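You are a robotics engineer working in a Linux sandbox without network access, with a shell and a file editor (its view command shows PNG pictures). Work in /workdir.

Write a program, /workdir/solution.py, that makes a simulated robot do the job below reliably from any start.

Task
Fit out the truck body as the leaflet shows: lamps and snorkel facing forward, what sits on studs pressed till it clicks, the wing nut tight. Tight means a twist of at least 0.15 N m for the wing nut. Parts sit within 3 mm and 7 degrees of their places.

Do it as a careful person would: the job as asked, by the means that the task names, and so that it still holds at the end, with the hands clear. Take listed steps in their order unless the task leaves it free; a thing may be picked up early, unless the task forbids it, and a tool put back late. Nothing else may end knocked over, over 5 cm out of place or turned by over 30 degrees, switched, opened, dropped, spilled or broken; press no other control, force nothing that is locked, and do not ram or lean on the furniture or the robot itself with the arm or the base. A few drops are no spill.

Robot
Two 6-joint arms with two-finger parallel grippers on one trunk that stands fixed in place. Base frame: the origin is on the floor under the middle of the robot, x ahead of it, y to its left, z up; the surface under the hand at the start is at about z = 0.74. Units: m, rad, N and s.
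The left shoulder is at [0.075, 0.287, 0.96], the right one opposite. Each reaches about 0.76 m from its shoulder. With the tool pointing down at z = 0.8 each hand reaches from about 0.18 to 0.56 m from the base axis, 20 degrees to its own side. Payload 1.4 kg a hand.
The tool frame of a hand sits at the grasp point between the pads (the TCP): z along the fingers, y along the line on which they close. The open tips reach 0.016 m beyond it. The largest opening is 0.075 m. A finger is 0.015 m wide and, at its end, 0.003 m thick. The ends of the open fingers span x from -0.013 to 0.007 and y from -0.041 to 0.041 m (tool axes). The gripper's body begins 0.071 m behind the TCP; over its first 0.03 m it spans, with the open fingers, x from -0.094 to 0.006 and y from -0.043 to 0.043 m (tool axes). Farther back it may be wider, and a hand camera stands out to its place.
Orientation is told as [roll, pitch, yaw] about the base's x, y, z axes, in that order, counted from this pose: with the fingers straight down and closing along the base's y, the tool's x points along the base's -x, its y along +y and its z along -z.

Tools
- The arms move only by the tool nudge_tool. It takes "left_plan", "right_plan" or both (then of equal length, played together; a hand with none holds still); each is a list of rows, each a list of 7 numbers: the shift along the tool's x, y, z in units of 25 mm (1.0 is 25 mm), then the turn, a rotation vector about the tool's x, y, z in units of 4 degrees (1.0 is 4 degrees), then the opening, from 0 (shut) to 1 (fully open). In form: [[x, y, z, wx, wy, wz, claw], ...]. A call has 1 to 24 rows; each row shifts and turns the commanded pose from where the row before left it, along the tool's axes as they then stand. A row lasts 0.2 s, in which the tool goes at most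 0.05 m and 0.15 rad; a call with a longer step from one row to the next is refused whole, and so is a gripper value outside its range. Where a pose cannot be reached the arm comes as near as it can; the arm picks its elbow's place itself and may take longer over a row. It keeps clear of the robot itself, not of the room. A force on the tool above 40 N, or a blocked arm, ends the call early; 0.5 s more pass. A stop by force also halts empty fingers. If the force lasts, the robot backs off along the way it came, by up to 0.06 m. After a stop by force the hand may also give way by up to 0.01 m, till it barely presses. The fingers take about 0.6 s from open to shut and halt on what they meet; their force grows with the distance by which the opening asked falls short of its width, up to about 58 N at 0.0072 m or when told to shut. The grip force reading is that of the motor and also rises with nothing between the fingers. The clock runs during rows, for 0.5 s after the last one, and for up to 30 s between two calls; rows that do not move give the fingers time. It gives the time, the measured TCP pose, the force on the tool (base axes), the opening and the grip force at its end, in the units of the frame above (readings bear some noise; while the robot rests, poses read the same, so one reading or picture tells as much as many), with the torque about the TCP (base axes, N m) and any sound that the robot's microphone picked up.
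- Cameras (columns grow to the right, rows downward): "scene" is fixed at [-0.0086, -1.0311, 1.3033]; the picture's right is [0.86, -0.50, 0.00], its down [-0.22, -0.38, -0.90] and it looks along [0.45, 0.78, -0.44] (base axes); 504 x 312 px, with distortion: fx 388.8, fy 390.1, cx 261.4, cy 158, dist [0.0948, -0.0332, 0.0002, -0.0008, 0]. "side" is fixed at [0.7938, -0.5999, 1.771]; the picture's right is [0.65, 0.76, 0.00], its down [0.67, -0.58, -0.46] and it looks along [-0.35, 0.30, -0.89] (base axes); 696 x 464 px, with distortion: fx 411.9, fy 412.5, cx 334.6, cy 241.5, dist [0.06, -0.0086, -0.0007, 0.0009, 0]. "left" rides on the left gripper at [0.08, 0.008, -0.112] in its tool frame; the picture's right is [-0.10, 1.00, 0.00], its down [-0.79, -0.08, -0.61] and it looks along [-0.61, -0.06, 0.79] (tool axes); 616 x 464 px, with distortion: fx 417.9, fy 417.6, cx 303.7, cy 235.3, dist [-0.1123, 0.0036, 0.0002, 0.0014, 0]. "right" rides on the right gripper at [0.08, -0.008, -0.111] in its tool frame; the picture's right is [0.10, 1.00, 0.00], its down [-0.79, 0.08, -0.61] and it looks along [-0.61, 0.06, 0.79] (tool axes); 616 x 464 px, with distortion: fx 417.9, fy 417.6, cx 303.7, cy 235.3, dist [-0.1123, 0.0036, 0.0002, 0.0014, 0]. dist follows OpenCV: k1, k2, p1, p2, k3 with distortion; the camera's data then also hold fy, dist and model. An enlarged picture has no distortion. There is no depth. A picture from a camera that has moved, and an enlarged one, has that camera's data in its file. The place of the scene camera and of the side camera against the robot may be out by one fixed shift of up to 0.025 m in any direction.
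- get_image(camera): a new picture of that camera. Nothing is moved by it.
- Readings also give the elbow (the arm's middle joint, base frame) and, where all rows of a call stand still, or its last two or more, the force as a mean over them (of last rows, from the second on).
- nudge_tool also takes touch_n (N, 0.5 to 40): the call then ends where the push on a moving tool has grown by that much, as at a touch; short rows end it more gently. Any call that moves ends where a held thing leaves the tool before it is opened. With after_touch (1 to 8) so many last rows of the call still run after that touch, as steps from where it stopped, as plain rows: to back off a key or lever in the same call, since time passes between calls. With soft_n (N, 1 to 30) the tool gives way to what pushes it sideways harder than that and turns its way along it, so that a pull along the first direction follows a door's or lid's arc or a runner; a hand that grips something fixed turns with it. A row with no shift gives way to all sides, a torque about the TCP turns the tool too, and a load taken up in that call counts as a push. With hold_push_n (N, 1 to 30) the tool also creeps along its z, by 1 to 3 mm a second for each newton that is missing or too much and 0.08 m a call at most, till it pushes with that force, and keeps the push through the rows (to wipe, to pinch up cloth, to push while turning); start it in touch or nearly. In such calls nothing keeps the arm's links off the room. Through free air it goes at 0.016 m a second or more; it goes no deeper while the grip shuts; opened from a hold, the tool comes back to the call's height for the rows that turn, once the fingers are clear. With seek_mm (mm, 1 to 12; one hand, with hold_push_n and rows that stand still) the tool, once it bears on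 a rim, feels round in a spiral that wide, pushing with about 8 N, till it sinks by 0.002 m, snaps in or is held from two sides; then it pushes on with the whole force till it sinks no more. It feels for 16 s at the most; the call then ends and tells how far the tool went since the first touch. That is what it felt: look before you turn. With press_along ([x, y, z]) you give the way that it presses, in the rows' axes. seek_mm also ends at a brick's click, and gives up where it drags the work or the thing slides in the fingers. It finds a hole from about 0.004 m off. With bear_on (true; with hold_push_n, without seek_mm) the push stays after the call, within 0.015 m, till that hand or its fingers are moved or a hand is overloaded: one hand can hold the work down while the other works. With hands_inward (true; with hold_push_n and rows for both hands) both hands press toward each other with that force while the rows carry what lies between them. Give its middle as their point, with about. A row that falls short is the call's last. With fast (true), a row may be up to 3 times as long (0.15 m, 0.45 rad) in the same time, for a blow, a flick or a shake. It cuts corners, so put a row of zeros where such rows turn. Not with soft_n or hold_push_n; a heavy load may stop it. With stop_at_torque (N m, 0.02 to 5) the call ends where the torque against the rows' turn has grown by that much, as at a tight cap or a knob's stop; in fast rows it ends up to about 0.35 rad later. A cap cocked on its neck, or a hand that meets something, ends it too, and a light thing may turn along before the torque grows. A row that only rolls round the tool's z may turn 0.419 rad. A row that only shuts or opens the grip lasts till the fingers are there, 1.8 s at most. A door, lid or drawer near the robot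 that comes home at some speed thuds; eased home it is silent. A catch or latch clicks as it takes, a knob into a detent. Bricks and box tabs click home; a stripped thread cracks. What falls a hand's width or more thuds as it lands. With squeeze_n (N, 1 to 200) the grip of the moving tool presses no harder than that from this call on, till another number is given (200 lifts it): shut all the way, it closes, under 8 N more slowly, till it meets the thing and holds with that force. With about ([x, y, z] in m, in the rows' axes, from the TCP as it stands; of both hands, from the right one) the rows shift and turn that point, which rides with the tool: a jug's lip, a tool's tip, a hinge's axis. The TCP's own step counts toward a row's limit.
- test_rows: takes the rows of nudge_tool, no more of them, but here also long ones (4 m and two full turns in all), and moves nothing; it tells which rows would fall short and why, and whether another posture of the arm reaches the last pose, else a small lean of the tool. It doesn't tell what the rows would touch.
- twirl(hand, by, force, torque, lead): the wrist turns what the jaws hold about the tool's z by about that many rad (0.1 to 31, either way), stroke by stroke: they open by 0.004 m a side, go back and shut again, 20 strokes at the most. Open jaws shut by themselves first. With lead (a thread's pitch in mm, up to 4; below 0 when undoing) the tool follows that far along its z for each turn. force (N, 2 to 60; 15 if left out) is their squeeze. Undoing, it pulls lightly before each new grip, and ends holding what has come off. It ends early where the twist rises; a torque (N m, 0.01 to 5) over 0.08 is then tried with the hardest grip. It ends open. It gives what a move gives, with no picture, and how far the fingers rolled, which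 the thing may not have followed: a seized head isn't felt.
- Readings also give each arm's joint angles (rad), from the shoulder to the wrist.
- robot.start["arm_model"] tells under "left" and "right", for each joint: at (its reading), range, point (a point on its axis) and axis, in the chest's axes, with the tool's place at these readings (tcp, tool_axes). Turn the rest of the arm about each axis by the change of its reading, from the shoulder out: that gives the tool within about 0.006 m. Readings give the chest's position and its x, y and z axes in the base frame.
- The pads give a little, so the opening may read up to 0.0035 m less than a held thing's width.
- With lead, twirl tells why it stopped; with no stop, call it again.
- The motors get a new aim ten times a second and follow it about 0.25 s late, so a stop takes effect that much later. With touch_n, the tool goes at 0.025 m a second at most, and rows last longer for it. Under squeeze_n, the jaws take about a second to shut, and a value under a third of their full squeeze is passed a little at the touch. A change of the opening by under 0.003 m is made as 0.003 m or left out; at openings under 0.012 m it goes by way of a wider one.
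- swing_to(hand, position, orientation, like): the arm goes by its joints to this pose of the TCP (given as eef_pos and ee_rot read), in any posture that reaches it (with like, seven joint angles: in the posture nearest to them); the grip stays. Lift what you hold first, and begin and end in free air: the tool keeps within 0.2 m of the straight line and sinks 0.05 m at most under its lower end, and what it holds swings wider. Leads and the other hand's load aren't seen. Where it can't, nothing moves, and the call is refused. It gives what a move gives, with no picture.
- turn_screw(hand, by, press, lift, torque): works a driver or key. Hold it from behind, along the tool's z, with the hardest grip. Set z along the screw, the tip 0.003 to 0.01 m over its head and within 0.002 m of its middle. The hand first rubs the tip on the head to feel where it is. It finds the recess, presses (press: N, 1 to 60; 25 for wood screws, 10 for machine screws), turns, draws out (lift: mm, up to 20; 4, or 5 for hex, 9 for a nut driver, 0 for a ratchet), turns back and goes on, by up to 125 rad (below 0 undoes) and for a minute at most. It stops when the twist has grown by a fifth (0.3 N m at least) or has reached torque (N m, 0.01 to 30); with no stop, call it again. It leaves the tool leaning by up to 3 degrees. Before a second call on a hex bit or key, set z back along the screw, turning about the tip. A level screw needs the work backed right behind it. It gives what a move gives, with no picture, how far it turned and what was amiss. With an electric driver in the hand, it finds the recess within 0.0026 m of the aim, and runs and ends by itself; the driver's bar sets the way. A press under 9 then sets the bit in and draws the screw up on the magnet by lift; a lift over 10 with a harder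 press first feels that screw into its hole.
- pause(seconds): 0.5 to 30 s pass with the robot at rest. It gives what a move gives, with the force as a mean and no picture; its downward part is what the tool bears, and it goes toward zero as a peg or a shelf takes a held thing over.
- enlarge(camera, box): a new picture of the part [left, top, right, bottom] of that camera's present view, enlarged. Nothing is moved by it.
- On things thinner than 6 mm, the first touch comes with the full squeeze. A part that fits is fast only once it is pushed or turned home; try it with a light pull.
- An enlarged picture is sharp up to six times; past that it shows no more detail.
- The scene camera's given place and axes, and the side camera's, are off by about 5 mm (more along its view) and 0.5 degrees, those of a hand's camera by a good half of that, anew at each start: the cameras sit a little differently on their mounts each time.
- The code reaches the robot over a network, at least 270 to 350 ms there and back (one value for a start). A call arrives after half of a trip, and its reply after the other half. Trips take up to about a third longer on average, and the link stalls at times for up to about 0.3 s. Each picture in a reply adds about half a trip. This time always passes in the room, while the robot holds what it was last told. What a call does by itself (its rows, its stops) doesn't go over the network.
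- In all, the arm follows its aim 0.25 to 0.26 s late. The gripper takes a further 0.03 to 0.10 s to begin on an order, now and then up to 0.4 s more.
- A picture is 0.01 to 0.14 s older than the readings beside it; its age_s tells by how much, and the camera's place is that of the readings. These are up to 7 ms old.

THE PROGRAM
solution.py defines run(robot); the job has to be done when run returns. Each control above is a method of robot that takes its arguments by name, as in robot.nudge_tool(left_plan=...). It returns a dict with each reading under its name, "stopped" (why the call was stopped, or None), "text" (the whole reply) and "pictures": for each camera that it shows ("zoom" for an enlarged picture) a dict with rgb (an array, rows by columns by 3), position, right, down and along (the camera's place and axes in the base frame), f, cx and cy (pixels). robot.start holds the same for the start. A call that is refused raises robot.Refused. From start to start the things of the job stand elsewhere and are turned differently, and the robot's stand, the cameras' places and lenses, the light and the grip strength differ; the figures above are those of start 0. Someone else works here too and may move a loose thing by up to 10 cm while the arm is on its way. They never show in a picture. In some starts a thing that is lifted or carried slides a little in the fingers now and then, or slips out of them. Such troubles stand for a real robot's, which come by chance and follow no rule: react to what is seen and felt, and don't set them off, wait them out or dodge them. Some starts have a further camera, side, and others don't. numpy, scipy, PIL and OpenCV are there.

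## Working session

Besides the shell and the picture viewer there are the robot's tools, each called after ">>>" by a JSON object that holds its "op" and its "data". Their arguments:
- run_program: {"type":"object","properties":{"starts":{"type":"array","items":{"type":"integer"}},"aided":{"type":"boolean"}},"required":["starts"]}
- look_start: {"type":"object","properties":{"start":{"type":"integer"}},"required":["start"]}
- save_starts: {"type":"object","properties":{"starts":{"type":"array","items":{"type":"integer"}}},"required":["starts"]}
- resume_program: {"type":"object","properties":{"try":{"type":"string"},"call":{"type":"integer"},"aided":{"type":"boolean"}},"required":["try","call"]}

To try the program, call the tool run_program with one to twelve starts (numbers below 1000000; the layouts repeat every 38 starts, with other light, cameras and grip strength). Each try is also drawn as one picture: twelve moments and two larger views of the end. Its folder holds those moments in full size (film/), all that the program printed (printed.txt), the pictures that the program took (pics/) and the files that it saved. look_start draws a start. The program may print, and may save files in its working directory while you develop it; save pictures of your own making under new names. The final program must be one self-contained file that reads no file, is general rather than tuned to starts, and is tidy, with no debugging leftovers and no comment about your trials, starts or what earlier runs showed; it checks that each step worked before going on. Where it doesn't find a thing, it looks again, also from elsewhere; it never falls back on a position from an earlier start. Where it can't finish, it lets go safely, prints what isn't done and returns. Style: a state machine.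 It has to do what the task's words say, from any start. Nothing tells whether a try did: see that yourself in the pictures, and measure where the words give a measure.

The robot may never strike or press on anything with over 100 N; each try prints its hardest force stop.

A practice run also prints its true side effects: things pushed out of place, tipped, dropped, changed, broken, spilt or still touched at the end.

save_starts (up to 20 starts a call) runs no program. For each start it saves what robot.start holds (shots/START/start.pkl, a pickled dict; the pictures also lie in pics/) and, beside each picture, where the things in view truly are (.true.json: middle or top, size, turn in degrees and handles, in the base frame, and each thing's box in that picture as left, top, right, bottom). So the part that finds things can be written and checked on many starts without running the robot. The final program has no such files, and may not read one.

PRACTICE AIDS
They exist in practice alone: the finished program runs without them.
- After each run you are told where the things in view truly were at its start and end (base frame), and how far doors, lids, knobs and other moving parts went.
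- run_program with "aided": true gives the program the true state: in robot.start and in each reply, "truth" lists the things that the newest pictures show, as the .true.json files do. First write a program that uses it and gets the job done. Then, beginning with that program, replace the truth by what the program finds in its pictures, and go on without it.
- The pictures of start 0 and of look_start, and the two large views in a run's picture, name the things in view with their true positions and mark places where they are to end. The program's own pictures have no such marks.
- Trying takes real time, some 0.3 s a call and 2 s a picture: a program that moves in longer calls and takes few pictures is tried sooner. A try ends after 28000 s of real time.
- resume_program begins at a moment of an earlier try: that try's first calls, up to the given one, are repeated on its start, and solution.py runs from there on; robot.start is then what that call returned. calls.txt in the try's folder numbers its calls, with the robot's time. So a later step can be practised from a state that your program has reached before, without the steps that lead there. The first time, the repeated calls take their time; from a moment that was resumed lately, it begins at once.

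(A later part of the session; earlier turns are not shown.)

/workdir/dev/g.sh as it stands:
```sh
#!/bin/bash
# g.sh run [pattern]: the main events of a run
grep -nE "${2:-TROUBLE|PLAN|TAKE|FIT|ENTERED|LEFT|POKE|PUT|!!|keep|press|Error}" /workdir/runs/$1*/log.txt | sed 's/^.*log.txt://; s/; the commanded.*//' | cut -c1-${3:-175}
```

```bash
cd /workdir; for s in 108 148 97 89 107 121 100 140; do echo "== $s"; dev/g.sh 061_start$s 'DROP|TROUBLE|LEFT|SLID' 150 | head -24; done
```

```text
== 108
207: 128.2 TROUBLE fetch the cooler is not where it was
558: 681.2    SLID
592: 700.7 LEFT rack True False [0.25 0.44 1.09 -0.30 0.03 -0.09] TRUE [7.7, -0.5, 0.5] c [0.428, -0.238, 0.907] yaw -89.0 tilt 0 z [0.891, 0.923]
630: 749.4 LEFT rack False False [0.35 0.45 1.19 -0.30 0.04 -0.09] TRUE [46.1, 12.1, 74.6] c [0.467, -0.225, 0.981] yaw 91.0 tilt 57 z [0.905, 1.058]
631: 749.4 TROUBLE check the rack is not where it was
688: 793.0 TROUBLE clear no hold on the rack was found
692: 793.0 TROUBLE clear no hold on the rack was found
696: 793.0 TROUBLE clear no hold on the rack was found
770: 885.7 TROUBLE choose no free place for the rack was found
775: 885.7 TROUBLE choose no free place for the rack was found
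780: 885.7 TROUBLE choose no free place for the rack was found
977:1121.7 TROUBLE choose no rack was found
1158:1317.5 TROUBLE clear no hold on the rack was found
1162:1317.5 TROUBLE clear no hold on the rack was found
1166:1317.5 TROUBLE choose no hold on the rack was found
1170:1317.5 TROUBLE choose no hold on the rack was found
1368:1547.7 TROUBLE choose no rack was found
1578:1774.5 TROUBLE choose no rack was found
1604:1801.3 TROUBLE choose no free place for the rack was found
1904:2180.5 TROUBLE fetch the snorkel is not where it was
2137:2388.3 TROUBLE choose no snorkel was found
2396:2627.2 TROUBLE choose no snorkel was found
2652:3039.3 TROUBLE choose no snorkel was found
== 148
794: 899.5 LEFT rack True False [-0.78 -0.23 2.78 0.06 -0.08 -0.14] TRUE [12.7, 0.3, -0.2] c [0.402, 0.106, 0.907] yaw 86.0 tilt 0 z [0.891, 0.923]
813: 942.7 LEFT rack True True [0.81 -0.17 0.27 0.05 0.23 0.04] TRUE [12.3, -0.5, 1.0] c [0.401, 0.106, 0.906] yaw 86.0 tilt 0 z [0.89, 0.922]
870:1027.1 LEFT lamp True True [0.81 0.58 1.92 0.70 -3.08 -0.87] TRUE [13.1, 0.0, -0.9] c [0.348, 0.169, 0.916] yaw 85.0 tilt 0 z [0.901, 0.93]
968:1175.7 LEFT lamp True True [0.17 -0.19 0.38 0.76 -1.12 0.44] TRUE [12.7, 0.4, -0.4] c [0.386, 0.166, 0.916] yaw 87.0 tilt 0 z [0.901, 0.93]
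1089:1336.7 DROP lamp [86.98 -16.89 235]
1091:1342.1 TROUBLE fit dropped
1215:1475.4 LEFT lamp True True [0.87 -0.20 1.90 0.57 -1.14 -0.52] TRUE [13.2, 0.6, -2.0] c [0.424, 0.165, 0.916] yaw 86.0 tilt 0 z [0.901, 0.93]
1320:1615.1 LEFT lamp True True [1.57 0.39 0.89 1.02 -0.18 0.24] TRUE [14.1, -1.0, -0.3] c [0.462, 0.162, 0.916] yaw 86.0 tilt 0 z [0.901, 0.93]
1361:1669.4 DROP board [-27.32 47.79 207]
1362:1675.0 TROUBLE fit dropped
1638:1992.5 LEFT board True False [1.47 2.92 -7.37 0.84 0.03 -1.34] TRUE [11.4, -1.3, -1.7] c [0.343, 0.177, 0.894] yaw 84.0 tilt 0 z [0.89, 0.898]
1656:2014.0 LEFT board None False [1.76 2.34 -8.16 0.88 0.11 -1.32] TRUE [11.0, -0.4, -0.9] c [0.343, 0.177, 0.894] yaw 84.0 tilt 0 z [0.89, 0.898]
1674:2044.4 LEFT board None False [2.43 2.07 -8.71 0.81 -0.00 -1.27] TRUE [11.4, 1.0, -0.8] c [0.343, 0.177, 0.894] yaw 84.0 tilt 0 z [0.89, 0.898]
1675:2044.4 TROUBLE check the board cannot be pressed
1928:2338.7 TROUBLE choose no hold on the board was found
2298:2619.2 LEFT board True False [-0.50 1.37 -1.10 0.69 0.25 0.26] TRUE [8.8, 1.4, -1.0] c [0.339, -0.21, 0.902] yaw 87.0 tilt 0 z [0.898, 0.906]
2320:2641.4 LEFT board True False [-0.96 2.16 -2.72 0.04 0.38 0.30] TRUE [9.6, 1.7, 0.7] c [0.339, -0.21, 0.902] yaw 87.0 tilt 0 z [0.898, 0.906]
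2342:2672.3 LEFT board True False [-2.04 2.53 -2.60 -0.14 -0.17 0.45] TRUE [9.9, 3.0, 0.6] c [0.339, -0.21, 0.902] yaw 87.0 tilt 0 z [0.898, 0.906]
2368:2697.5 LEFT board True False [-1.11 2.05 -2.55 0.00 0.10 0.29] TRUE [9.4, 1.9, 0.5] c [0.339, -0.21, 0.902] yaw 87.0 tilt 0 z [0.898, 0.906]
2388:2722.0 TROUBLE check the board did not click
2571:2871.9 TROUBLE choose no hold on the board was found
2712:2980.3 TROUBLE choose no hold on the board was found
2848:3160.6 TROUBLE fetch the board is not where it was
3008:3265.7 TROUBLE clear no hold on the board was found
== 97
479: 491.2    SLID
502: 517.3 TROUBLE fetch the winch is not where it was
813: 896.5 LEFT rack True False [-0.26 0.13 3.40 0.05 0.23 0.14] TRUE [14.0, -3.2, -0.6] c [0.394, 0.109, 0.907] yaw 83.0 tilt 0 z [0.891, 0.923]
836: 936.5 LEFT rack True True [-1.08 0.35 1.33 0.04 0.06 0.27] TRUE [15.4, -2.6, 0.1] c [0.394, 0.109, 0.906] yaw 83.0 tilt 0 z [0.89, 0.922]
900:1004.4 LEFT lamp True True [0.23 0.03 0.26 0.92 -1.67 0.11] TRUE [15.4, -1.8, -0.2] c [0.344, 0.175, 0.916] yaw 83.0 tilt 0 z [0.901, 0.93]
978:1126.7 DROP lamp [73.77 70.79 216]
980:1132.1 TROUBLE fit dropped
1039:1206.0 TROUBLE put_down something is in the way of the lamp
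1188:1421.2 LEFT lamp True True [0.87 0.11 2.60 0.36 -0.80 0.02] TRUE [14.8, -4.4, -2.5] c [0.382, 0.17, 0.916] yaw 83.0 tilt 0 z [0.901, 0.93]
1279:1556.6 LEFT lamp True True [0.27 0.35 1.69 0.85 -0.55 0.17] TRUE [15.4, -4.4, -1.9] c [0.42, 0.165, 0.916] yaw 83.0 tilt 0 z [0.901, 0.93]
1282:1556.6 TROUBLE choose no way to move the lamp was found
1286:1556.6 TROUBLE choose no way to move the lamp was found
1290:1556.6 TROUBLE choose no way to move the lamp was found
1294:1556.6 TROUBLE choose no way to move the lamp was found
1298:1556.6 TROUBLE choose no way to move the lamp was found
1302:1556.6 TROUBLE choose no way to move the lamp was found
1306:1556.6 TROUBLE choose no way to move the lamp was found
1310:1556.6 TROUBLE choose no way to move the lamp was found
1314:1556.6 TROUBLE choose no way to move the lamp was found
1387:1657.2 LEFT board True True [0.23 0.22 0.12 -0.14 0.28 -0.04] TRUE [15.8, -2.4, -1.0] c [0.346, 0.104, 0.905] yaw -97.0 tilt 0 z [0.901, 0.909]
1463:1724.0 LEFT board True True [0.23 -0.44 -0.16 -2.14 0.09 -0.27] TRUE [15.0, -3.0, -0.1] c [0.439, 0.093, 0.905] yaw -97.0 tilt 0 z [0.901, 0.909]
1516:1781.0 LEFT case True True [-0.08 -0.52 0.17 -1.02 0.50 0.05] TRUE [15.4, -3.7, -0.8] c [0.393, 0.098, 0.915] yaw 83.0 tilt 0 z [0.901, 0.929]
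1629:1940.5 DROP snorkel [89.13 -99.57 161]
1631:1945.5 TROUBLE fit dropped
== 89
181: 116.5 TROUBLE fetch the lamp is not where it was
280: 253.7 DROP rack [-27.74 -2.45 213]
281: 259.5 TROUBLE fit dropped
372: 361.3 LEFT rack True False [0.21 -0.49 1.59 0.10 0.00 -0.04] TRUE [5.8, -1.0, 0.4] c [0.439, -0.135, 0.907] yaw -90.0 tilt 0 z [0.891, 0.923]
392: 391.9 LEFT rack True True [-0.39 -0.51 1.19 -0.04 0.00 -0.04] TRUE [5.8, -1.4, -0.4] c [0.439, -0.135, 0.906] yaw -90.0 tilt 0 z [0.89, 0.922]
472: 488.5 DROP lamp [34.50 37.46 222]
473: 494.1 TROUBLE fit dropped
635: 703.3 LEFT lamp True True [-0.56 -0.48 0.87 -0.86 0.98 -1.04] TRUE [5.9, -2.1, -0.4] c [0.496, -0.195, 0.916] yaw -91.0 tilt 0 z [0.901, 0.93]
743: 862.2 DROP lamp [85.93 12.69 216]
745: 867.8 TROUBLE fit dropped
837: 963.9 LEFT lamp True True [-0.75 -0.65 1.18 -1.07 0.05 0.31] TRUE [5.5, -2.7, -0.4] c [0.458, -0.195, 0.916] yaw -90.0 tilt 0 z [0.901, 0.93]
887:1018.5 DROP lamp [50.92 -22.69 203]
889:1024.1 TROUBLE fit dropped
1117:1399.7 TROUBLE fetch the lamp is not where it was
1194:1495.6 TROUBLE fetch the lamp is not where it was
1262:1592.6 TROUBLE fetch the fingers missed the lamp
1287:1622.7 TROUBLE fetch the fingers missed the lamp
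1315:1659.7 TROUBLE fetch the fingers missed the lamp
1336:1701.4 TROUBLE fetch the lamp is not where it was
1405:1814.6 TROUBLE fetch the left arm does not get where it should
1492:1992.5 TROUBLE put_down the left arm was stopped
1541:2103.8 TROUBLE clear no hold on the pallet was found
1723:2366.6 TROUBLE clear no hold on the lamp was found
1727:2366.6 TROUBLE clear no hold on the lamp was found
== 107
282: 269.4    SLID
373: 380.3    SLID
727: 863.9 DROP rack [0.90 0.73 190]
728: 869.3 TROUBLE fit dropped
817: 946.3 LEFT rack True False [0.58 0.80 2.15 -0.25 -0.20 0.11] TRUE [-2.6, -1.9, -0.8] c [0.384, 0.124, 0.907] yaw -92.0 tilt 0 z [0.891, 0.923]
832: 958.6 TROUBLE check the left arm was stopped
853: 972.7 TROUBLE fetch the rack is not where it was
1072:1196.2 TROUBLE choose no rack was found
1277:1385.7 TROUBLE choose no rack was found
1509:1810.6 TROUBLE choose no rack was found
1707:2216.2 TROUBLE choose no rack was found
1760:2293.6    SLID
1793:2314.5 LEFT rack True False [-0.16 -0.45 1.53 0.17 -0.24 -0.27] TRUE [-2.1, -3.1, 0.0] c [0.383, 0.124, 0.907] yaw -92.0 tilt 0 z [0.891, 0.923]
1819:2338.0 LEFT rack True True [-0.01 -0.50 1.07 -0.10 -0.32 -0.08] TRUE [-2.2, -2.9, -0.5] c [0.383, 0.124, 0.906] yaw -92.0 tilt 0 z [0.89, 0.922]
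1918:2469.3 LEFT lamp True True [-0.38 -0.13 0.48 -0.46 0.12 -1.25] TRUE [-1.7, -2.1, -0.4] c [0.438, 0.063, 0.916] yaw -95.0 tilt 0 z [0.901, 0.93]
2016:2601.9 LEFT lamp True True [1.11 -0.24 1.11 -0.21 -1.82 -0.11] TRUE [-1.6, -1.5, -1.2] c [0.4, 0.064, 0.916] yaw -92.0 tilt 0 z [0.901, 0.93]
2151:2771.2 LEFT lamp True True [1.14 -0.21 1.26 -0.15 -1.45 -0.33] TRUE [-2.3, -0.4, -0.9] c [0.362, 0.066, 0.916] yaw -92.0 tilt 0 z [0.901, 0.93]
2334:2985.8 LEFT lamp True True [1.82 0.49 2.23 -0.69 -1.71 1.00] TRUE [-3.1, -0.4, -2.2] c [0.324, 0.067, 0.916] yaw -91.0 tilt 0 z [0.901, 0.93]
2407:3055.6 LEFT board True True [-0.01 0.35 0.32 0.26 -0.20 -0.54] TRUE [-2.2, -2.1, -0.3] c [0.431, 0.133, 0.905] yaw 87.0 tilt 0 z [0.901, 0.909]
2424:3067.2 TROUBLE fetch the board is not where it was
2508:3141.4 LEFT board True True [0.04 0.29 0.72 -0.32 0.45 0.10] TRUE [-2.8, -1.8, -0.9] c [0.337, 0.137, 0.905] yaw 88.0 tilt 0 z [0.901, 0.909]
2571:3212.7 LEFT case True True [-0.16 0.04 0.07 -0.37 0.24 0.34] TRUE [-2.6, -2.1, -0.7] c [0.384, 0.135, 0.915] yaw -92.0 tilt 0 z [0.901, 0.929]
2738:3431.8 LEFT snorkel True True [3.07 0.19 4.46 -0.02 0.18 -0.37] TRUE [-2.1, 0.9, -2.3] c [0.3, 0.023, 0.864] yaw -92.0 tilt 0 z [0.828, 0.899]
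2807:3518.2 DROP winch [227 -0.19 78.43]
== 121
665: 844.6 LEFT rack True False [-0.55 -0.08 4.17 0.22 -0.34 -0.36] TRUE [2.5, 0.1, -1.2] c [0.385, 0.086, 0.907] yaw -94.0 tilt 0 z [0.891, 0.923]
687: 887.1 LEFT rack True True [-0.84 0.22 1.43 -0.09 -0.06 -0.10] TRUE [2.4, -1.3, 0.6] c [0.385, 0.086, 0.906] yaw -94.0 tilt 0 z [0.89, 0.922]
733: 962.4 LEFT lamp True True [-0.80 -0.27 -0.18 -0.84 -0.76 0.32] TRUE [2.3, -0.9, 2.1] c [0.437, 0.023, 0.916] yaw -93.0 tilt 0 z [0.901, 0.93]
864:1141.7 LEFT lamp True True [1.06 0.38 1.14 -0.24 -1.74 0.98] TRUE [3.2, 0.4, -0.1] c [0.4, 0.025, 0.916] yaw -93.0 tilt 0 z [0.901, 0.93]
936:1219.5 LEFT lamp True True [-1.21 0.02 0.05 -0.67 -1.57 0.01] TRUE [3.3, -1.6, 1.0] c [0.362, 0.028, 0.916] yaw -93.0 tilt 0 z [0.901, 0.93]
1045:1386.0 DROP lamp [84.00 -26.87 227]
1047:1391.3 TROUBLE fit dropped
1131:1480.5 LEFT lamp True True [-0.83 0.34 0.93 -0.78 0.39 -0.29] TRUE [2.7, -0.4, -0.3] c [0.324, 0.031, 0.916] yaw -95.0 tilt 0 z [0.901, 0.93]
1207:1557.2 LEFT board True True [0.16 0.32 0.04 0.50 -0.15 -0.03] TRUE [4.1, -0.2, 0.0] c [0.433, 0.093, 0.905] yaw 86.0 tilt 0 z [0.901, 0.909]
1283:1625.8 LEFT board True True [0.10 0.24 0.57 -0.19 0.43 -0.10] TRUE [3.3, -0.8, -0.5] c [0.339, 0.1, 0.905] yaw -94.0 tilt 0 z [0.901, 0.909]
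1356:1689.0 LEFT case True True [0.03 0.79 0.63 0.60 0.24 -0.07] TRUE [4.4, -0.5, -0.9] c [0.386, 0.097, 0.915] yaw -94.0 tilt 0 z [0.901, 0.929]
1396:1737.4 DROP snorkel [110 -97.92 144]
1398:1743.1 TROUBLE fit dropped
1630:1946.8 TROUBLE choose no snorkel was found
1911:2219.8 TROUBLE choose no snorkel was found
2135:2635.6 TROUBLE choose no snorkel was found
2371:2990.9 TROUBLE choose no snorkel was found
2627:3385.7 TROUBLE choose no snorkel was found
2864:3756.1 TROUBLE choose no snorkel was found
== 100
732: 765.2 LEFT rack True False [1.68 -0.75 3.04 -0.24 -0.45 0.28] TRUE [4.5, -0.9, -0.3] c [0.384, -0.236, 0.907] yaw -92.0 tilt 0 z [0.891, 0.923]
751: 797.3 LEFT rack True True [-0.30 -0.13 1.46 -0.05 0.07 0.09] TRUE [4.0, -2.0, -0.0] c [0.384, -0.237, 0.906] yaw -92.0 tilt 0 z [0.89, 0.922]
839: 921.5 LEFT lamp True True [0.54 -0.70 1.71 -0.90 -0.72 0.37] TRUE [4.5, -1.0, -0.7] c [0.439, -0.298, 0.916] yaw -91.0 tilt 0 z [0.901, 0.93]
926:1034.0 LEFT lamp True True [-0.98 0.16 0.68 -0.72 -0.98 0.15] TRUE [3.5, -3.0, -0.0] c [0.401, -0.297, 0.916] yaw -91.0 tilt 0 z [0.901, 0.93]
1019:1156.7 LEFT lamp True True [-0.54 -0.06 1.62 -0.55 -0.53 -0.17] TRUE [3.6, -2.2, -1.8] c [0.363, -0.295, 0.916] yaw -92.0 tilt 0 z [0.901, 0.93]
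1127:1296.5 LEFT lamp True True [0.85 0.22 0.76 -0.71 -0.40 0.14] TRUE [3.3, -2.0, -1.0] c [0.325, -0.294, 0.916] yaw -92.0 tilt 0 z [0.901, 0.93]
1171:1355.4 DROP board [-45.37 63.77 223]
1172:1360.8 TROUBLE fit dropped
1222:1414.4 TROUBLE fetch the fingers missed the board
1253:1444.8 TROUBLE fetch the fingers missed the board
1285:1480.3 TROUBLE fetch the fingers missed the board
1318:1520.4 TROUBLE fetch the fingers missed the board
1350:1560.2 TROUBLE fetch the fingers missed the board
1386:1600.5 TROUBLE fetch the fingers missed the board
1421:1642.1 TROUBLE fetch the fingers missed the board
1538:1768.5 LEFT board True True [0.28 0.38 -0.06 0.40 -0.16 -0.57] TRUE [4.1, -2.3, -0.2] c [0.43, -0.225, 0.905] yaw -92.0 tilt 0 z [0.901, 0.909]
1541:1768.5 TROUBLE choose no way to move the board was found
1545:1768.5 TROUBLE choose no way to move the board was found
1549:1768.5 TROUBLE choose no way to move the board was found
1553:1768.5 TROUBLE choose no way to move the board was found
1557:1768.5 TROUBLE choose no way to move the board was found
1561:1768.5 TROUBLE choose no way to move the board was found
1565:1768.5 TROUBLE choose no way to move the board was found
1601:1823.9 TROUBLE fetch the fingers missed the board
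== 140
289: 258.3    SLID
320: 274.3 LEFT rack True False [0.56 -0.37 1.47 0.16 0.07 -0.13] TRUE [4.8, 2.6, 0.4] c [0.42, -0.167, 0.907] yaw -91.0 tilt 0 z [0.891, 0.923]
339: 301.0 LEFT rack True True [-0.54 -0.23 0.92 -0.13 0.03 -0.10] TRUE [4.7, 2.0, -0.3] c [0.42, -0.167, 0.906] yaw -91.0 tilt 0 z [0.89, 0.922]
423: 402.9 LEFT lamp True True [0.76 -0.67 1.28 -0.71 -1.15 0.22] TRUE [5.2, 3.4, -0.7] c [0.476, -0.228, 0.916] yaw -91.0 tilt 0 z [0.901, 0.93]
519: 519.0 LEFT lamp True True [-0.39 -0.71 0.32 -0.84 0.05 -0.20] TRUE [4.8, 2.1, 0.4] c [0.438, -0.227, 0.916] yaw -91.0 tilt 0 z [0.901, 0.93]
593: 623.6 DROP lamp [90.31 -50.68 206]
595: 629.1 TROUBLE fit dropped
865:1028.1 LEFT lamp True True [-0.26 -0.84 0.84 -1.07 0.40 -0.17] TRUE [4.9, 4.6, 0.4] c [0.403, -0.251, 0.916] yaw -92.0 tilt 0 z [0.901, 0.93]
883:1048.1 TROUBLE fetch the lamp is not where it was
1043:1294.8 LEFT lamp True True [-0.06 0.02 1.88 -0.84 -0.82 0.31] TRUE [4.4, 4.5, -0.9] c [0.405, -0.289, 0.916] yaw -91.0 tilt 0 z [0.901, 0.93]
1096:1355.6 DROP board [-9.21 40.99 216]
1097:1360.5 TROUBLE fit dropped
1217:1532.0 TROUBLE fetch the right arm was stopped
1376:1727.3 LEFT board True True [0.08 -0.34 0.81 -0.29 0.26 -0.01] TRUE [4.5, 3.7, -0.3] c [0.45, -0.179, 0.905] yaw -92.0 tilt 0 z [0.901, 0.909]
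1524:1916.6 LEFT board True True [-0.44 0.14 -0.39 -0.36 0.30 0.17] TRUE [4.4, 2.5, 0.2] c [0.356, -0.176, 0.905] yaw -92.0 tilt 0 z [0.901, 0.909]
1591:1985.0 LEFT case True True [-0.01 -0.11 0.35 0.39 0.11 0.58] TRUE [4.2, 3.7, -0.8] c [0.403, -0.177, 0.915] yaw -91.0 tilt 0 z [0.901, 0.929]
1777:2270.2 LEFT snorkel True True [-1.06 -0.79 2.77 0.10 -0.37 -0.30] TRUE [5.6, 1.4, -0.6] c [0.319, -0.29, 0.864] yaw -92.0 tilt 0 z [0.828, 0.899]
1866:2397.6 LEFT winch True True [-0.21 -0.32 1.74 -1.05 0.54 -0.19] TRUE [6.5, 3.9, -0.5] c [0.395, -0.422, 0.79] yaw -92.0 tilt 0 z [0.776, 0.803]
1976:2520.9 LEFT bull bar True True [0.02 0.56 -1.50 0.81 -1.21 0.70] TRUE [7.2, 4.5, 1.2] c [0.395, -0.422, 0.814] yaw -92.0 tilt 0 z [0.776, 0.852]
2024:2574.8 LEFT water can True False [-0.89 -0.34 2.10 -0.31 0.01 -0.54] TRUE [3.7, 2.8, -1.7] c [0.356, -0.008, 0.827] yaw 88.0 tilt 0 z [0.804, 0.8
2058:2609.5 DROP fuel can [-211 -52.66 115]
2059:2617.3 TROUBLE fit dropped
2141:2692.6 LEFT fuel can True False [-1.38 0.55 1.78 0.51 0.99 -0.08] TRUE [4.2, 4.2, -1.2] c [0.357, 0.014, 0.827] yaw 88.0 tilt 0 z [0.804, 0.85]
2246:2836.7 LEFT cooler None False [0.22 -0.48 1.26 1.25 0.09 0.15] TRUE -
```

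```bash
cd /workdir; cat dev/g.sh; wc -l src/*.py; cat build.py
```

```text
#!/bin/bash
# g.sh run [pattern]: the main events of a run
grep -nE "${2:-TROUBLE|PLAN|TAKE|FIT|ENTERED|LEFT|POKE|PUT|!!|keep|press|Error}" /workdir/runs/$1*/log.txt | sed 's/^.*log.txt://; s/; the commanded.*//' | cut -c1-${3:-175}
   192 src/a_geometry.py
   213 src/b_shapes.py
   392 src/c_vision.py
   203 src/d_arm.py
   230 src/e_parts.py
   406 src/f_world.py
   276 src/g_motion.py
   349 src/h_survey.py
   350 src/i_plan.py
   392 src/j_hands.py
   222 src/k_job.py
  3225 total
"""python build.py [harness.py] [checkpoint.z]: dev build;  python build.py final : stripped build"""
import sys,glob,base64
text=''.join(open(f).read() for f in sorted(glob.glob('/workdir/src/*.py')))
if sys.argv[1:]==['final']: text=''.join(l for l in text.splitlines(True) if not l.rstrip().endswith('# dev'))
else:
    text+=open('/workdir/dev/devlog.py').read()+''.join('\n\n'+open('/workdir/dev/'+f).read() for f in sys.argv[1:] if f.endswith('.py'))
    text+=''.join('\nRESUME = %r\n'%base64.b64encode(open(f,'rb').read()) for f in sys.argv[1:] if f.endswith('.z'))
    text+=''.join('\n'+f+'\n' for f in sys.argv[1:] if '=' in f)
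compile(text,'solution.py','exec');open('/workdir/solution.py','w').write(text);print(len(text.splitlines()),'lines')
```

```bash
cd /workdir; sed -n 520,700p runs/061_start108/log.txt | cut -c1-210 | grep -vE '^\s*[0-9.]+\s+(nudge|swing)' | head -120
```

```text
 616.9 BERTH [0.42 -0.24] [0.42 -0.24] []
 616.9 PLAN rack direct 1.37 best 1.37 further 0.00 take 0.18 final 0.05 1
 616.9 TAKE rack right (0, 76.8, 29.3) [0 1 0] lean 7.43 q [-0.46 1.14 0.87 1.12 1.72 1.77]
 640.7    grid right 0.89 292.29 3.31
 640.7    see right truck wide 0.82 104.39 5.54 [1.71 0.47 -0.45 -0.61 -0.18 -0.35]
 640.7    see right rack  0.84 587.36 1.22 [0.23 0.31 0.16 0.14 -0.03 0.16]
 640.7    see right bull bar  0.69 133.62 3.48 [0.64 0.29 0.44 -0.37 0.24 0.06]
 640.7    see right board  0.83 187.21 0.51 [-0.32 0.58 -0.07 0.10 0.20 0.00]
 640.7    see right board  0.07 37.45 2.33 [1.68 0.70 -0.50 -0.18 0.99 -1.19]
 640.7    see right case  0.70 149.81 1.59 [-0.22 0.16 0.14 -0.36 0.21 0.29]
 640.7    see right winch  0.75 124.65 2.53 [-0.48 0.13 -1.09 -0.25 0.13 -0.09]
 640.7    see right lamp  0.75 68.02 2.38 [-0.73 0.56 1.77 0.50 -1.48 -0.41]
 640.7    -> v105_640_right.jpg
 640.7    grid right 0.93 438.21 0.10
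 640.7    see right rack  0.81 810.53 0.71 [0.02 0.09 0.19 0.03 -0.04 0.11]
 640.7    -> v106_640_right.jpg
 645.1    grid right 0.90 288.78 2.04
 645.1    see right rack  0.79 780.42 1.07 [-0.06 0.07 -0.29 -0.12 0.05 0.10]
 645.1    -> v107_645_right.jpg
 647.4     trim 4.90 [0 -3 -5 -5 -6 0] [0 -0 -14 -4 -3 0]
 647.4   settled 1 1.48
 650.1    grid right 0.88 287.62 0.74
 650.1    see right rack  0.79 745.85 0.83 [0.07 0.04 -0.19 -0.08 -0.02 0.13]
 650.1    -> v108_650_right.jpg
 652.6     trim 1.05 [5 0 0 0 9 15] [3 -0 -1 2 10 15]
 654.3     trim 2.32 [6 0 0 0 4 8] [3 0 -1 2 2 4]
 656.1     trim 1.70 [3 0 0 0 1 17] [3 -0 -0 2 2 17]
 656.1   settled 3 1.19
 657.6   shut 4.80 of 5.60 57.30 [-0.76 -1.17 -0.26 0.22 -0.91 1.54]
 659.9    grid right 0.87 256.43 1.46
 659.9    see right rack wide 0.78 582.84 5.94 [-1.94 0.86 -0.70 0.03 0.08 -0.66]
 659.9    -> v109_659_right.jpg
 659.9   in hand [-0.45 -0.60 0.74 0.05 0.79 -0.26] [0.36 0.23 0.37 0.20 0.22 0.23]
 659.9 FIT rack right lean 8.29 q [0.19 0.70 1.08 1.30 1.44 -1.41]
 681.2    grid right 0.90 329.34 1.72
 681.2    see right truck  0.73 490.48 13.92 [-0.24 -0.50 2.47 0.03 -0.02 0.34]
 681.2    see right leaflet  0.44 329.20 7.83 [-0.54 0.66 -0.47 -0.12 0.08 0.35]
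 681.2    slid? rack 0.56 0.79 430.02 1.02 [-0.81 -0.01 -5.62 1.16 1.00 -0.13]
 681.2    SLID
 681.2    see right rack  0.79 430.02 1.02 [-0.56 1.23 -5.14 4.06 0.80 0.01]
 681.2    see right tyre  0.66 518.69 5.09 [-0.50 2.39 -0.43 0.54 -0.21 -0.69]
 681.2    -> v110_681_right.jpg
 681.2    grid right 0.90 405.55 1.78
 681.2    see right rack  0.76 607.55 1.37 [-0.40 -0.32 -0.21 -0.18 -0.05 0.07]
 681.2    -> v111_681_right.jpg
 681.2   hover 4.66 [1.54 1.48 26.94 3.79 0.76 -0.54] [0.40 0.30 0.62 0.16 0.17 0.18]
 686.0    grid right 0.93 493.70 4.45
 686.0    see right truck  0.76 449.68 17.68 [0.87 -0.31 2.39 0.06 0.02 -0.05]
 686.0    see right rack  0.75 547.91 8.25 [-0.40 -0.48 0.06 -0.48 -0.15 0.07]
 686.0    -> v112_686_right.jpg
 686.0   hover 6.50 [-0.87 6.57 6.80 0.98 0.31 0.11] [0.35 0.29 0.49 0.14 0.15 0.14]
 688.7     trim 6.50 [0 -10 13 12 0 2] [0 -6 19 6 -1 3]
 688.7   settled 1 0.87
 688.7    grid right 0.92 605.90 1.66
 688.7    see right truck  0.74 652.50 7.17 [0.78 0.27 1.05 0.14 0.11 0.09]
 688.7    see right rack  0.75 585.31 3.90 [0.30 -0.20 0.02 -0.19 -0.15 0.04]
 688.7    -> v113_688_right.jpg
 688.7   hover 1.23 [-0.80 0.92 6.80 -0.10 0.07 -0.06] [0.32 0.25 0.44 0.13 0.13 0.13]
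 691.3     trim 1.23 [0 -7 1 3 3 0] [1 -0 5 -2 2 0]
 693.1     trim 1.04 [0 -8 0 0 3 2] [0 -2 1 1 5 2]
 693.1   settled 2 0.64
 693.1    grid right 0.91 468.89 5.24
 693.1    see right truck  0.73 667.30 6.25 [0.09 0.79 0.39 0.06 0.16 0.14]
 693.1    see right rack  0.75 584.83 5.06 [0.14 0.38 -0.08 -0.04 -0.00 0.01]
 693.1    -> v114_693_right.jpg
 693.1   hover 1.11 [0.30 -0.75 6.62 -0.26 -0.38 -0.15] [0.29 0.23 0.39 0.11 0.12 0.11]
 696.3   landed [0.12 0.76 0.08 -0.64 -0.50 -0.11] F [-0.50 -0.10 2.10]
 696.3 ENTERED rack 0
 700.7    grid right 0.92 544.64 2.62
 700.7    see right truck  0.75 600.79 4.65 [0.90 0.21 1.24 0.12 -0.06 0.00]
 700.7    see right rack wide 0.76 668.86 0.75 [0.06 0.79 -0.41 0.52 0.54 0.06]
 700.7    -> v115_700_right.jpg
 700.7 LEFT rack True False [0.25 0.44 1.09 -0.30 0.03 -0.09] TRUE [7.7, -0.5, 0.5] c [0.428, -0.238, 0.907] yaw -89.0 tilt 0 z [0.891, 0.923]
 700.7 POKE rack right lean 0.28
 719.3    grid right 0.90 555.17 4.21
 719.3    see right leaflet  0.13 17.96 0.25 [0.38 -0.77 0.74 0.11 -0.01 0.05]
 719.3    see right truck  0.67 113.34 3.04 [-0.73 0.11 0.16 -0.06 0.06 -0.08]
 719.3    see right rack  0.20 1105.05 7.25 [-0.30 0.53 0.49 -0.41 -0.25 0.29]
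 719.3    see right board  0.84 344.81 3.31 [0.87 -0.91 0.57 -0.11 -0.37 0.14]
 719.3    see right board  0.75 255.44 4.00 [3.20 4.98 -3.16 0.19 0.32 0.31]
 719.3    see right lamp  0.73 145.00 1.37 [-3.49 -0.65 -4.38 -0.47 -0.86 -0.28]
 719.3    -> v116_719_right.jpg
 723.4    grid right 0.92 490.87 3.02
 723.4    see right truck  0.38 335.54 8.04 [-0.69 0.26 0.56 -0.09 -0.03 0.17]
 723.4    see right rack  0.29 1258.87 15.18 [-0.94 0.48 -0.04 -0.90 -0.11 -0.02]
 723.4    -> v117_723_right.jpg
 723.4    grid right 0.92 485.52 0.11
 723.4    see right truck  0.36 336.62 6.92 [-0.64 0.20 0.32 -0.01 -0.01 0.13]
 723.4    see right rack wide 0.28 1250.85 2.30 [-0.78 0.40 0.35 -1.79 -0.51 -0.33]
 723.4    -> v118_723_right.jpg
 727.3     trim 5.40 [0 16 0 -21 14 0] [3 0 0 -0 3 1]
 730.0     trim 5.19 [0 16 0 -22 9 0] [-0 1 1 -2 2 -0]
 732.7     trim 4.84 [0 15 0 -21 8 0] [-1 3 -1 -2 2 -0]
 735.4     trim 4.51 [0 14 0 -20 7 0] [1 10 -4 -3 1 -0]
 738.1     trim 3.47 [0 6 0 -14 7 0] [-1 0 1 -3 1 -0]
 738.1   settled 5 2.82
 742.4   press 24.00 F [1 0.50 20.10] clicks 0
 744.1   press 32.40 F [-0.30 1 27.20] clicks 0
 749.4    grid right 0.89 308.89 4.36
 749.4    see right truck  0.74 359.10 6.27 [0.29 0.54 1.04 0.05 -0.28 0.17]
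 749.4    see right rack wide 0.28 1242.04 1.61 [-0.68 -0.95 0.36 1.42 -0.93 -0.06]
 749.4    -> v119_749_right.jpg
 749.4    grid right 0.93 310.83 0.97
 749.4    see right truck  0.74 355.42 2.83 [0.32 0.20 0.72 0.08 -0.22 0.11]
 749.4    see right rack wide 0.28 1236.89 0.53 [-0.69 -0.79 0.31 1.53 -1.00 -0.01]
 749.4    -> v120_749_right.jpg
 749.4    -> v121_749_scene.jpg
 749.4    -> v122_749_side.jpg
 749.4    see scene truck  0.73 2636.28 17.68 [-9.38 3.38 -3.55 -0.02 0.28 0.46]
 749.4    see side truck  0.62 2949.65 5.67 [1.02 -1.46 1.54 -0.24 -0.18 -0.11]
 749.4 LEFT rack False False [0.35 0.45 1.19 -0.30 0.04 -0.09] TRUE [46.1, 12.1, 74.6] c [0.467, -0.225, 0.981] yaw 91.0 tilt 57 z [0.905, 1.058]
 749.4 TROUBLE check the rack is not where it was
 749.4 scan right [0.11 -0.12 1.92 0.94 1.52 1.49] 49.47 157.49 ['rack']
 758.7    grid right 0.89 399.45 4.39
 758.7    see right leaflet  0.09 121.03 0.17 [0.19 -0.67 -0.06 -0.01 -0.00 0.12]
 758.7    see right truck  0.59 1413.22 16.33 [0.47 -0.64 -1.36 -0.37 0.40 -0.01]
 758.7    see right board  0.76 224.38 8.58 [-0.48 -0.00 -0.65 1.34 -0.10 -0.13]
 758.7    see right board  0.86 145.16 1.74 [0.79 3.60 -2.20 0.18 0.18 0.05]
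 758.7    see right case  0.75 152.23 3.83 [-0.42 3.93 -3.33 0.18 0.48 -0.78]
 758.7    see right winch  0.79 240.10 3.69 [0.26 0.38 -0.29 0.30 -0.10 -0.14]
```

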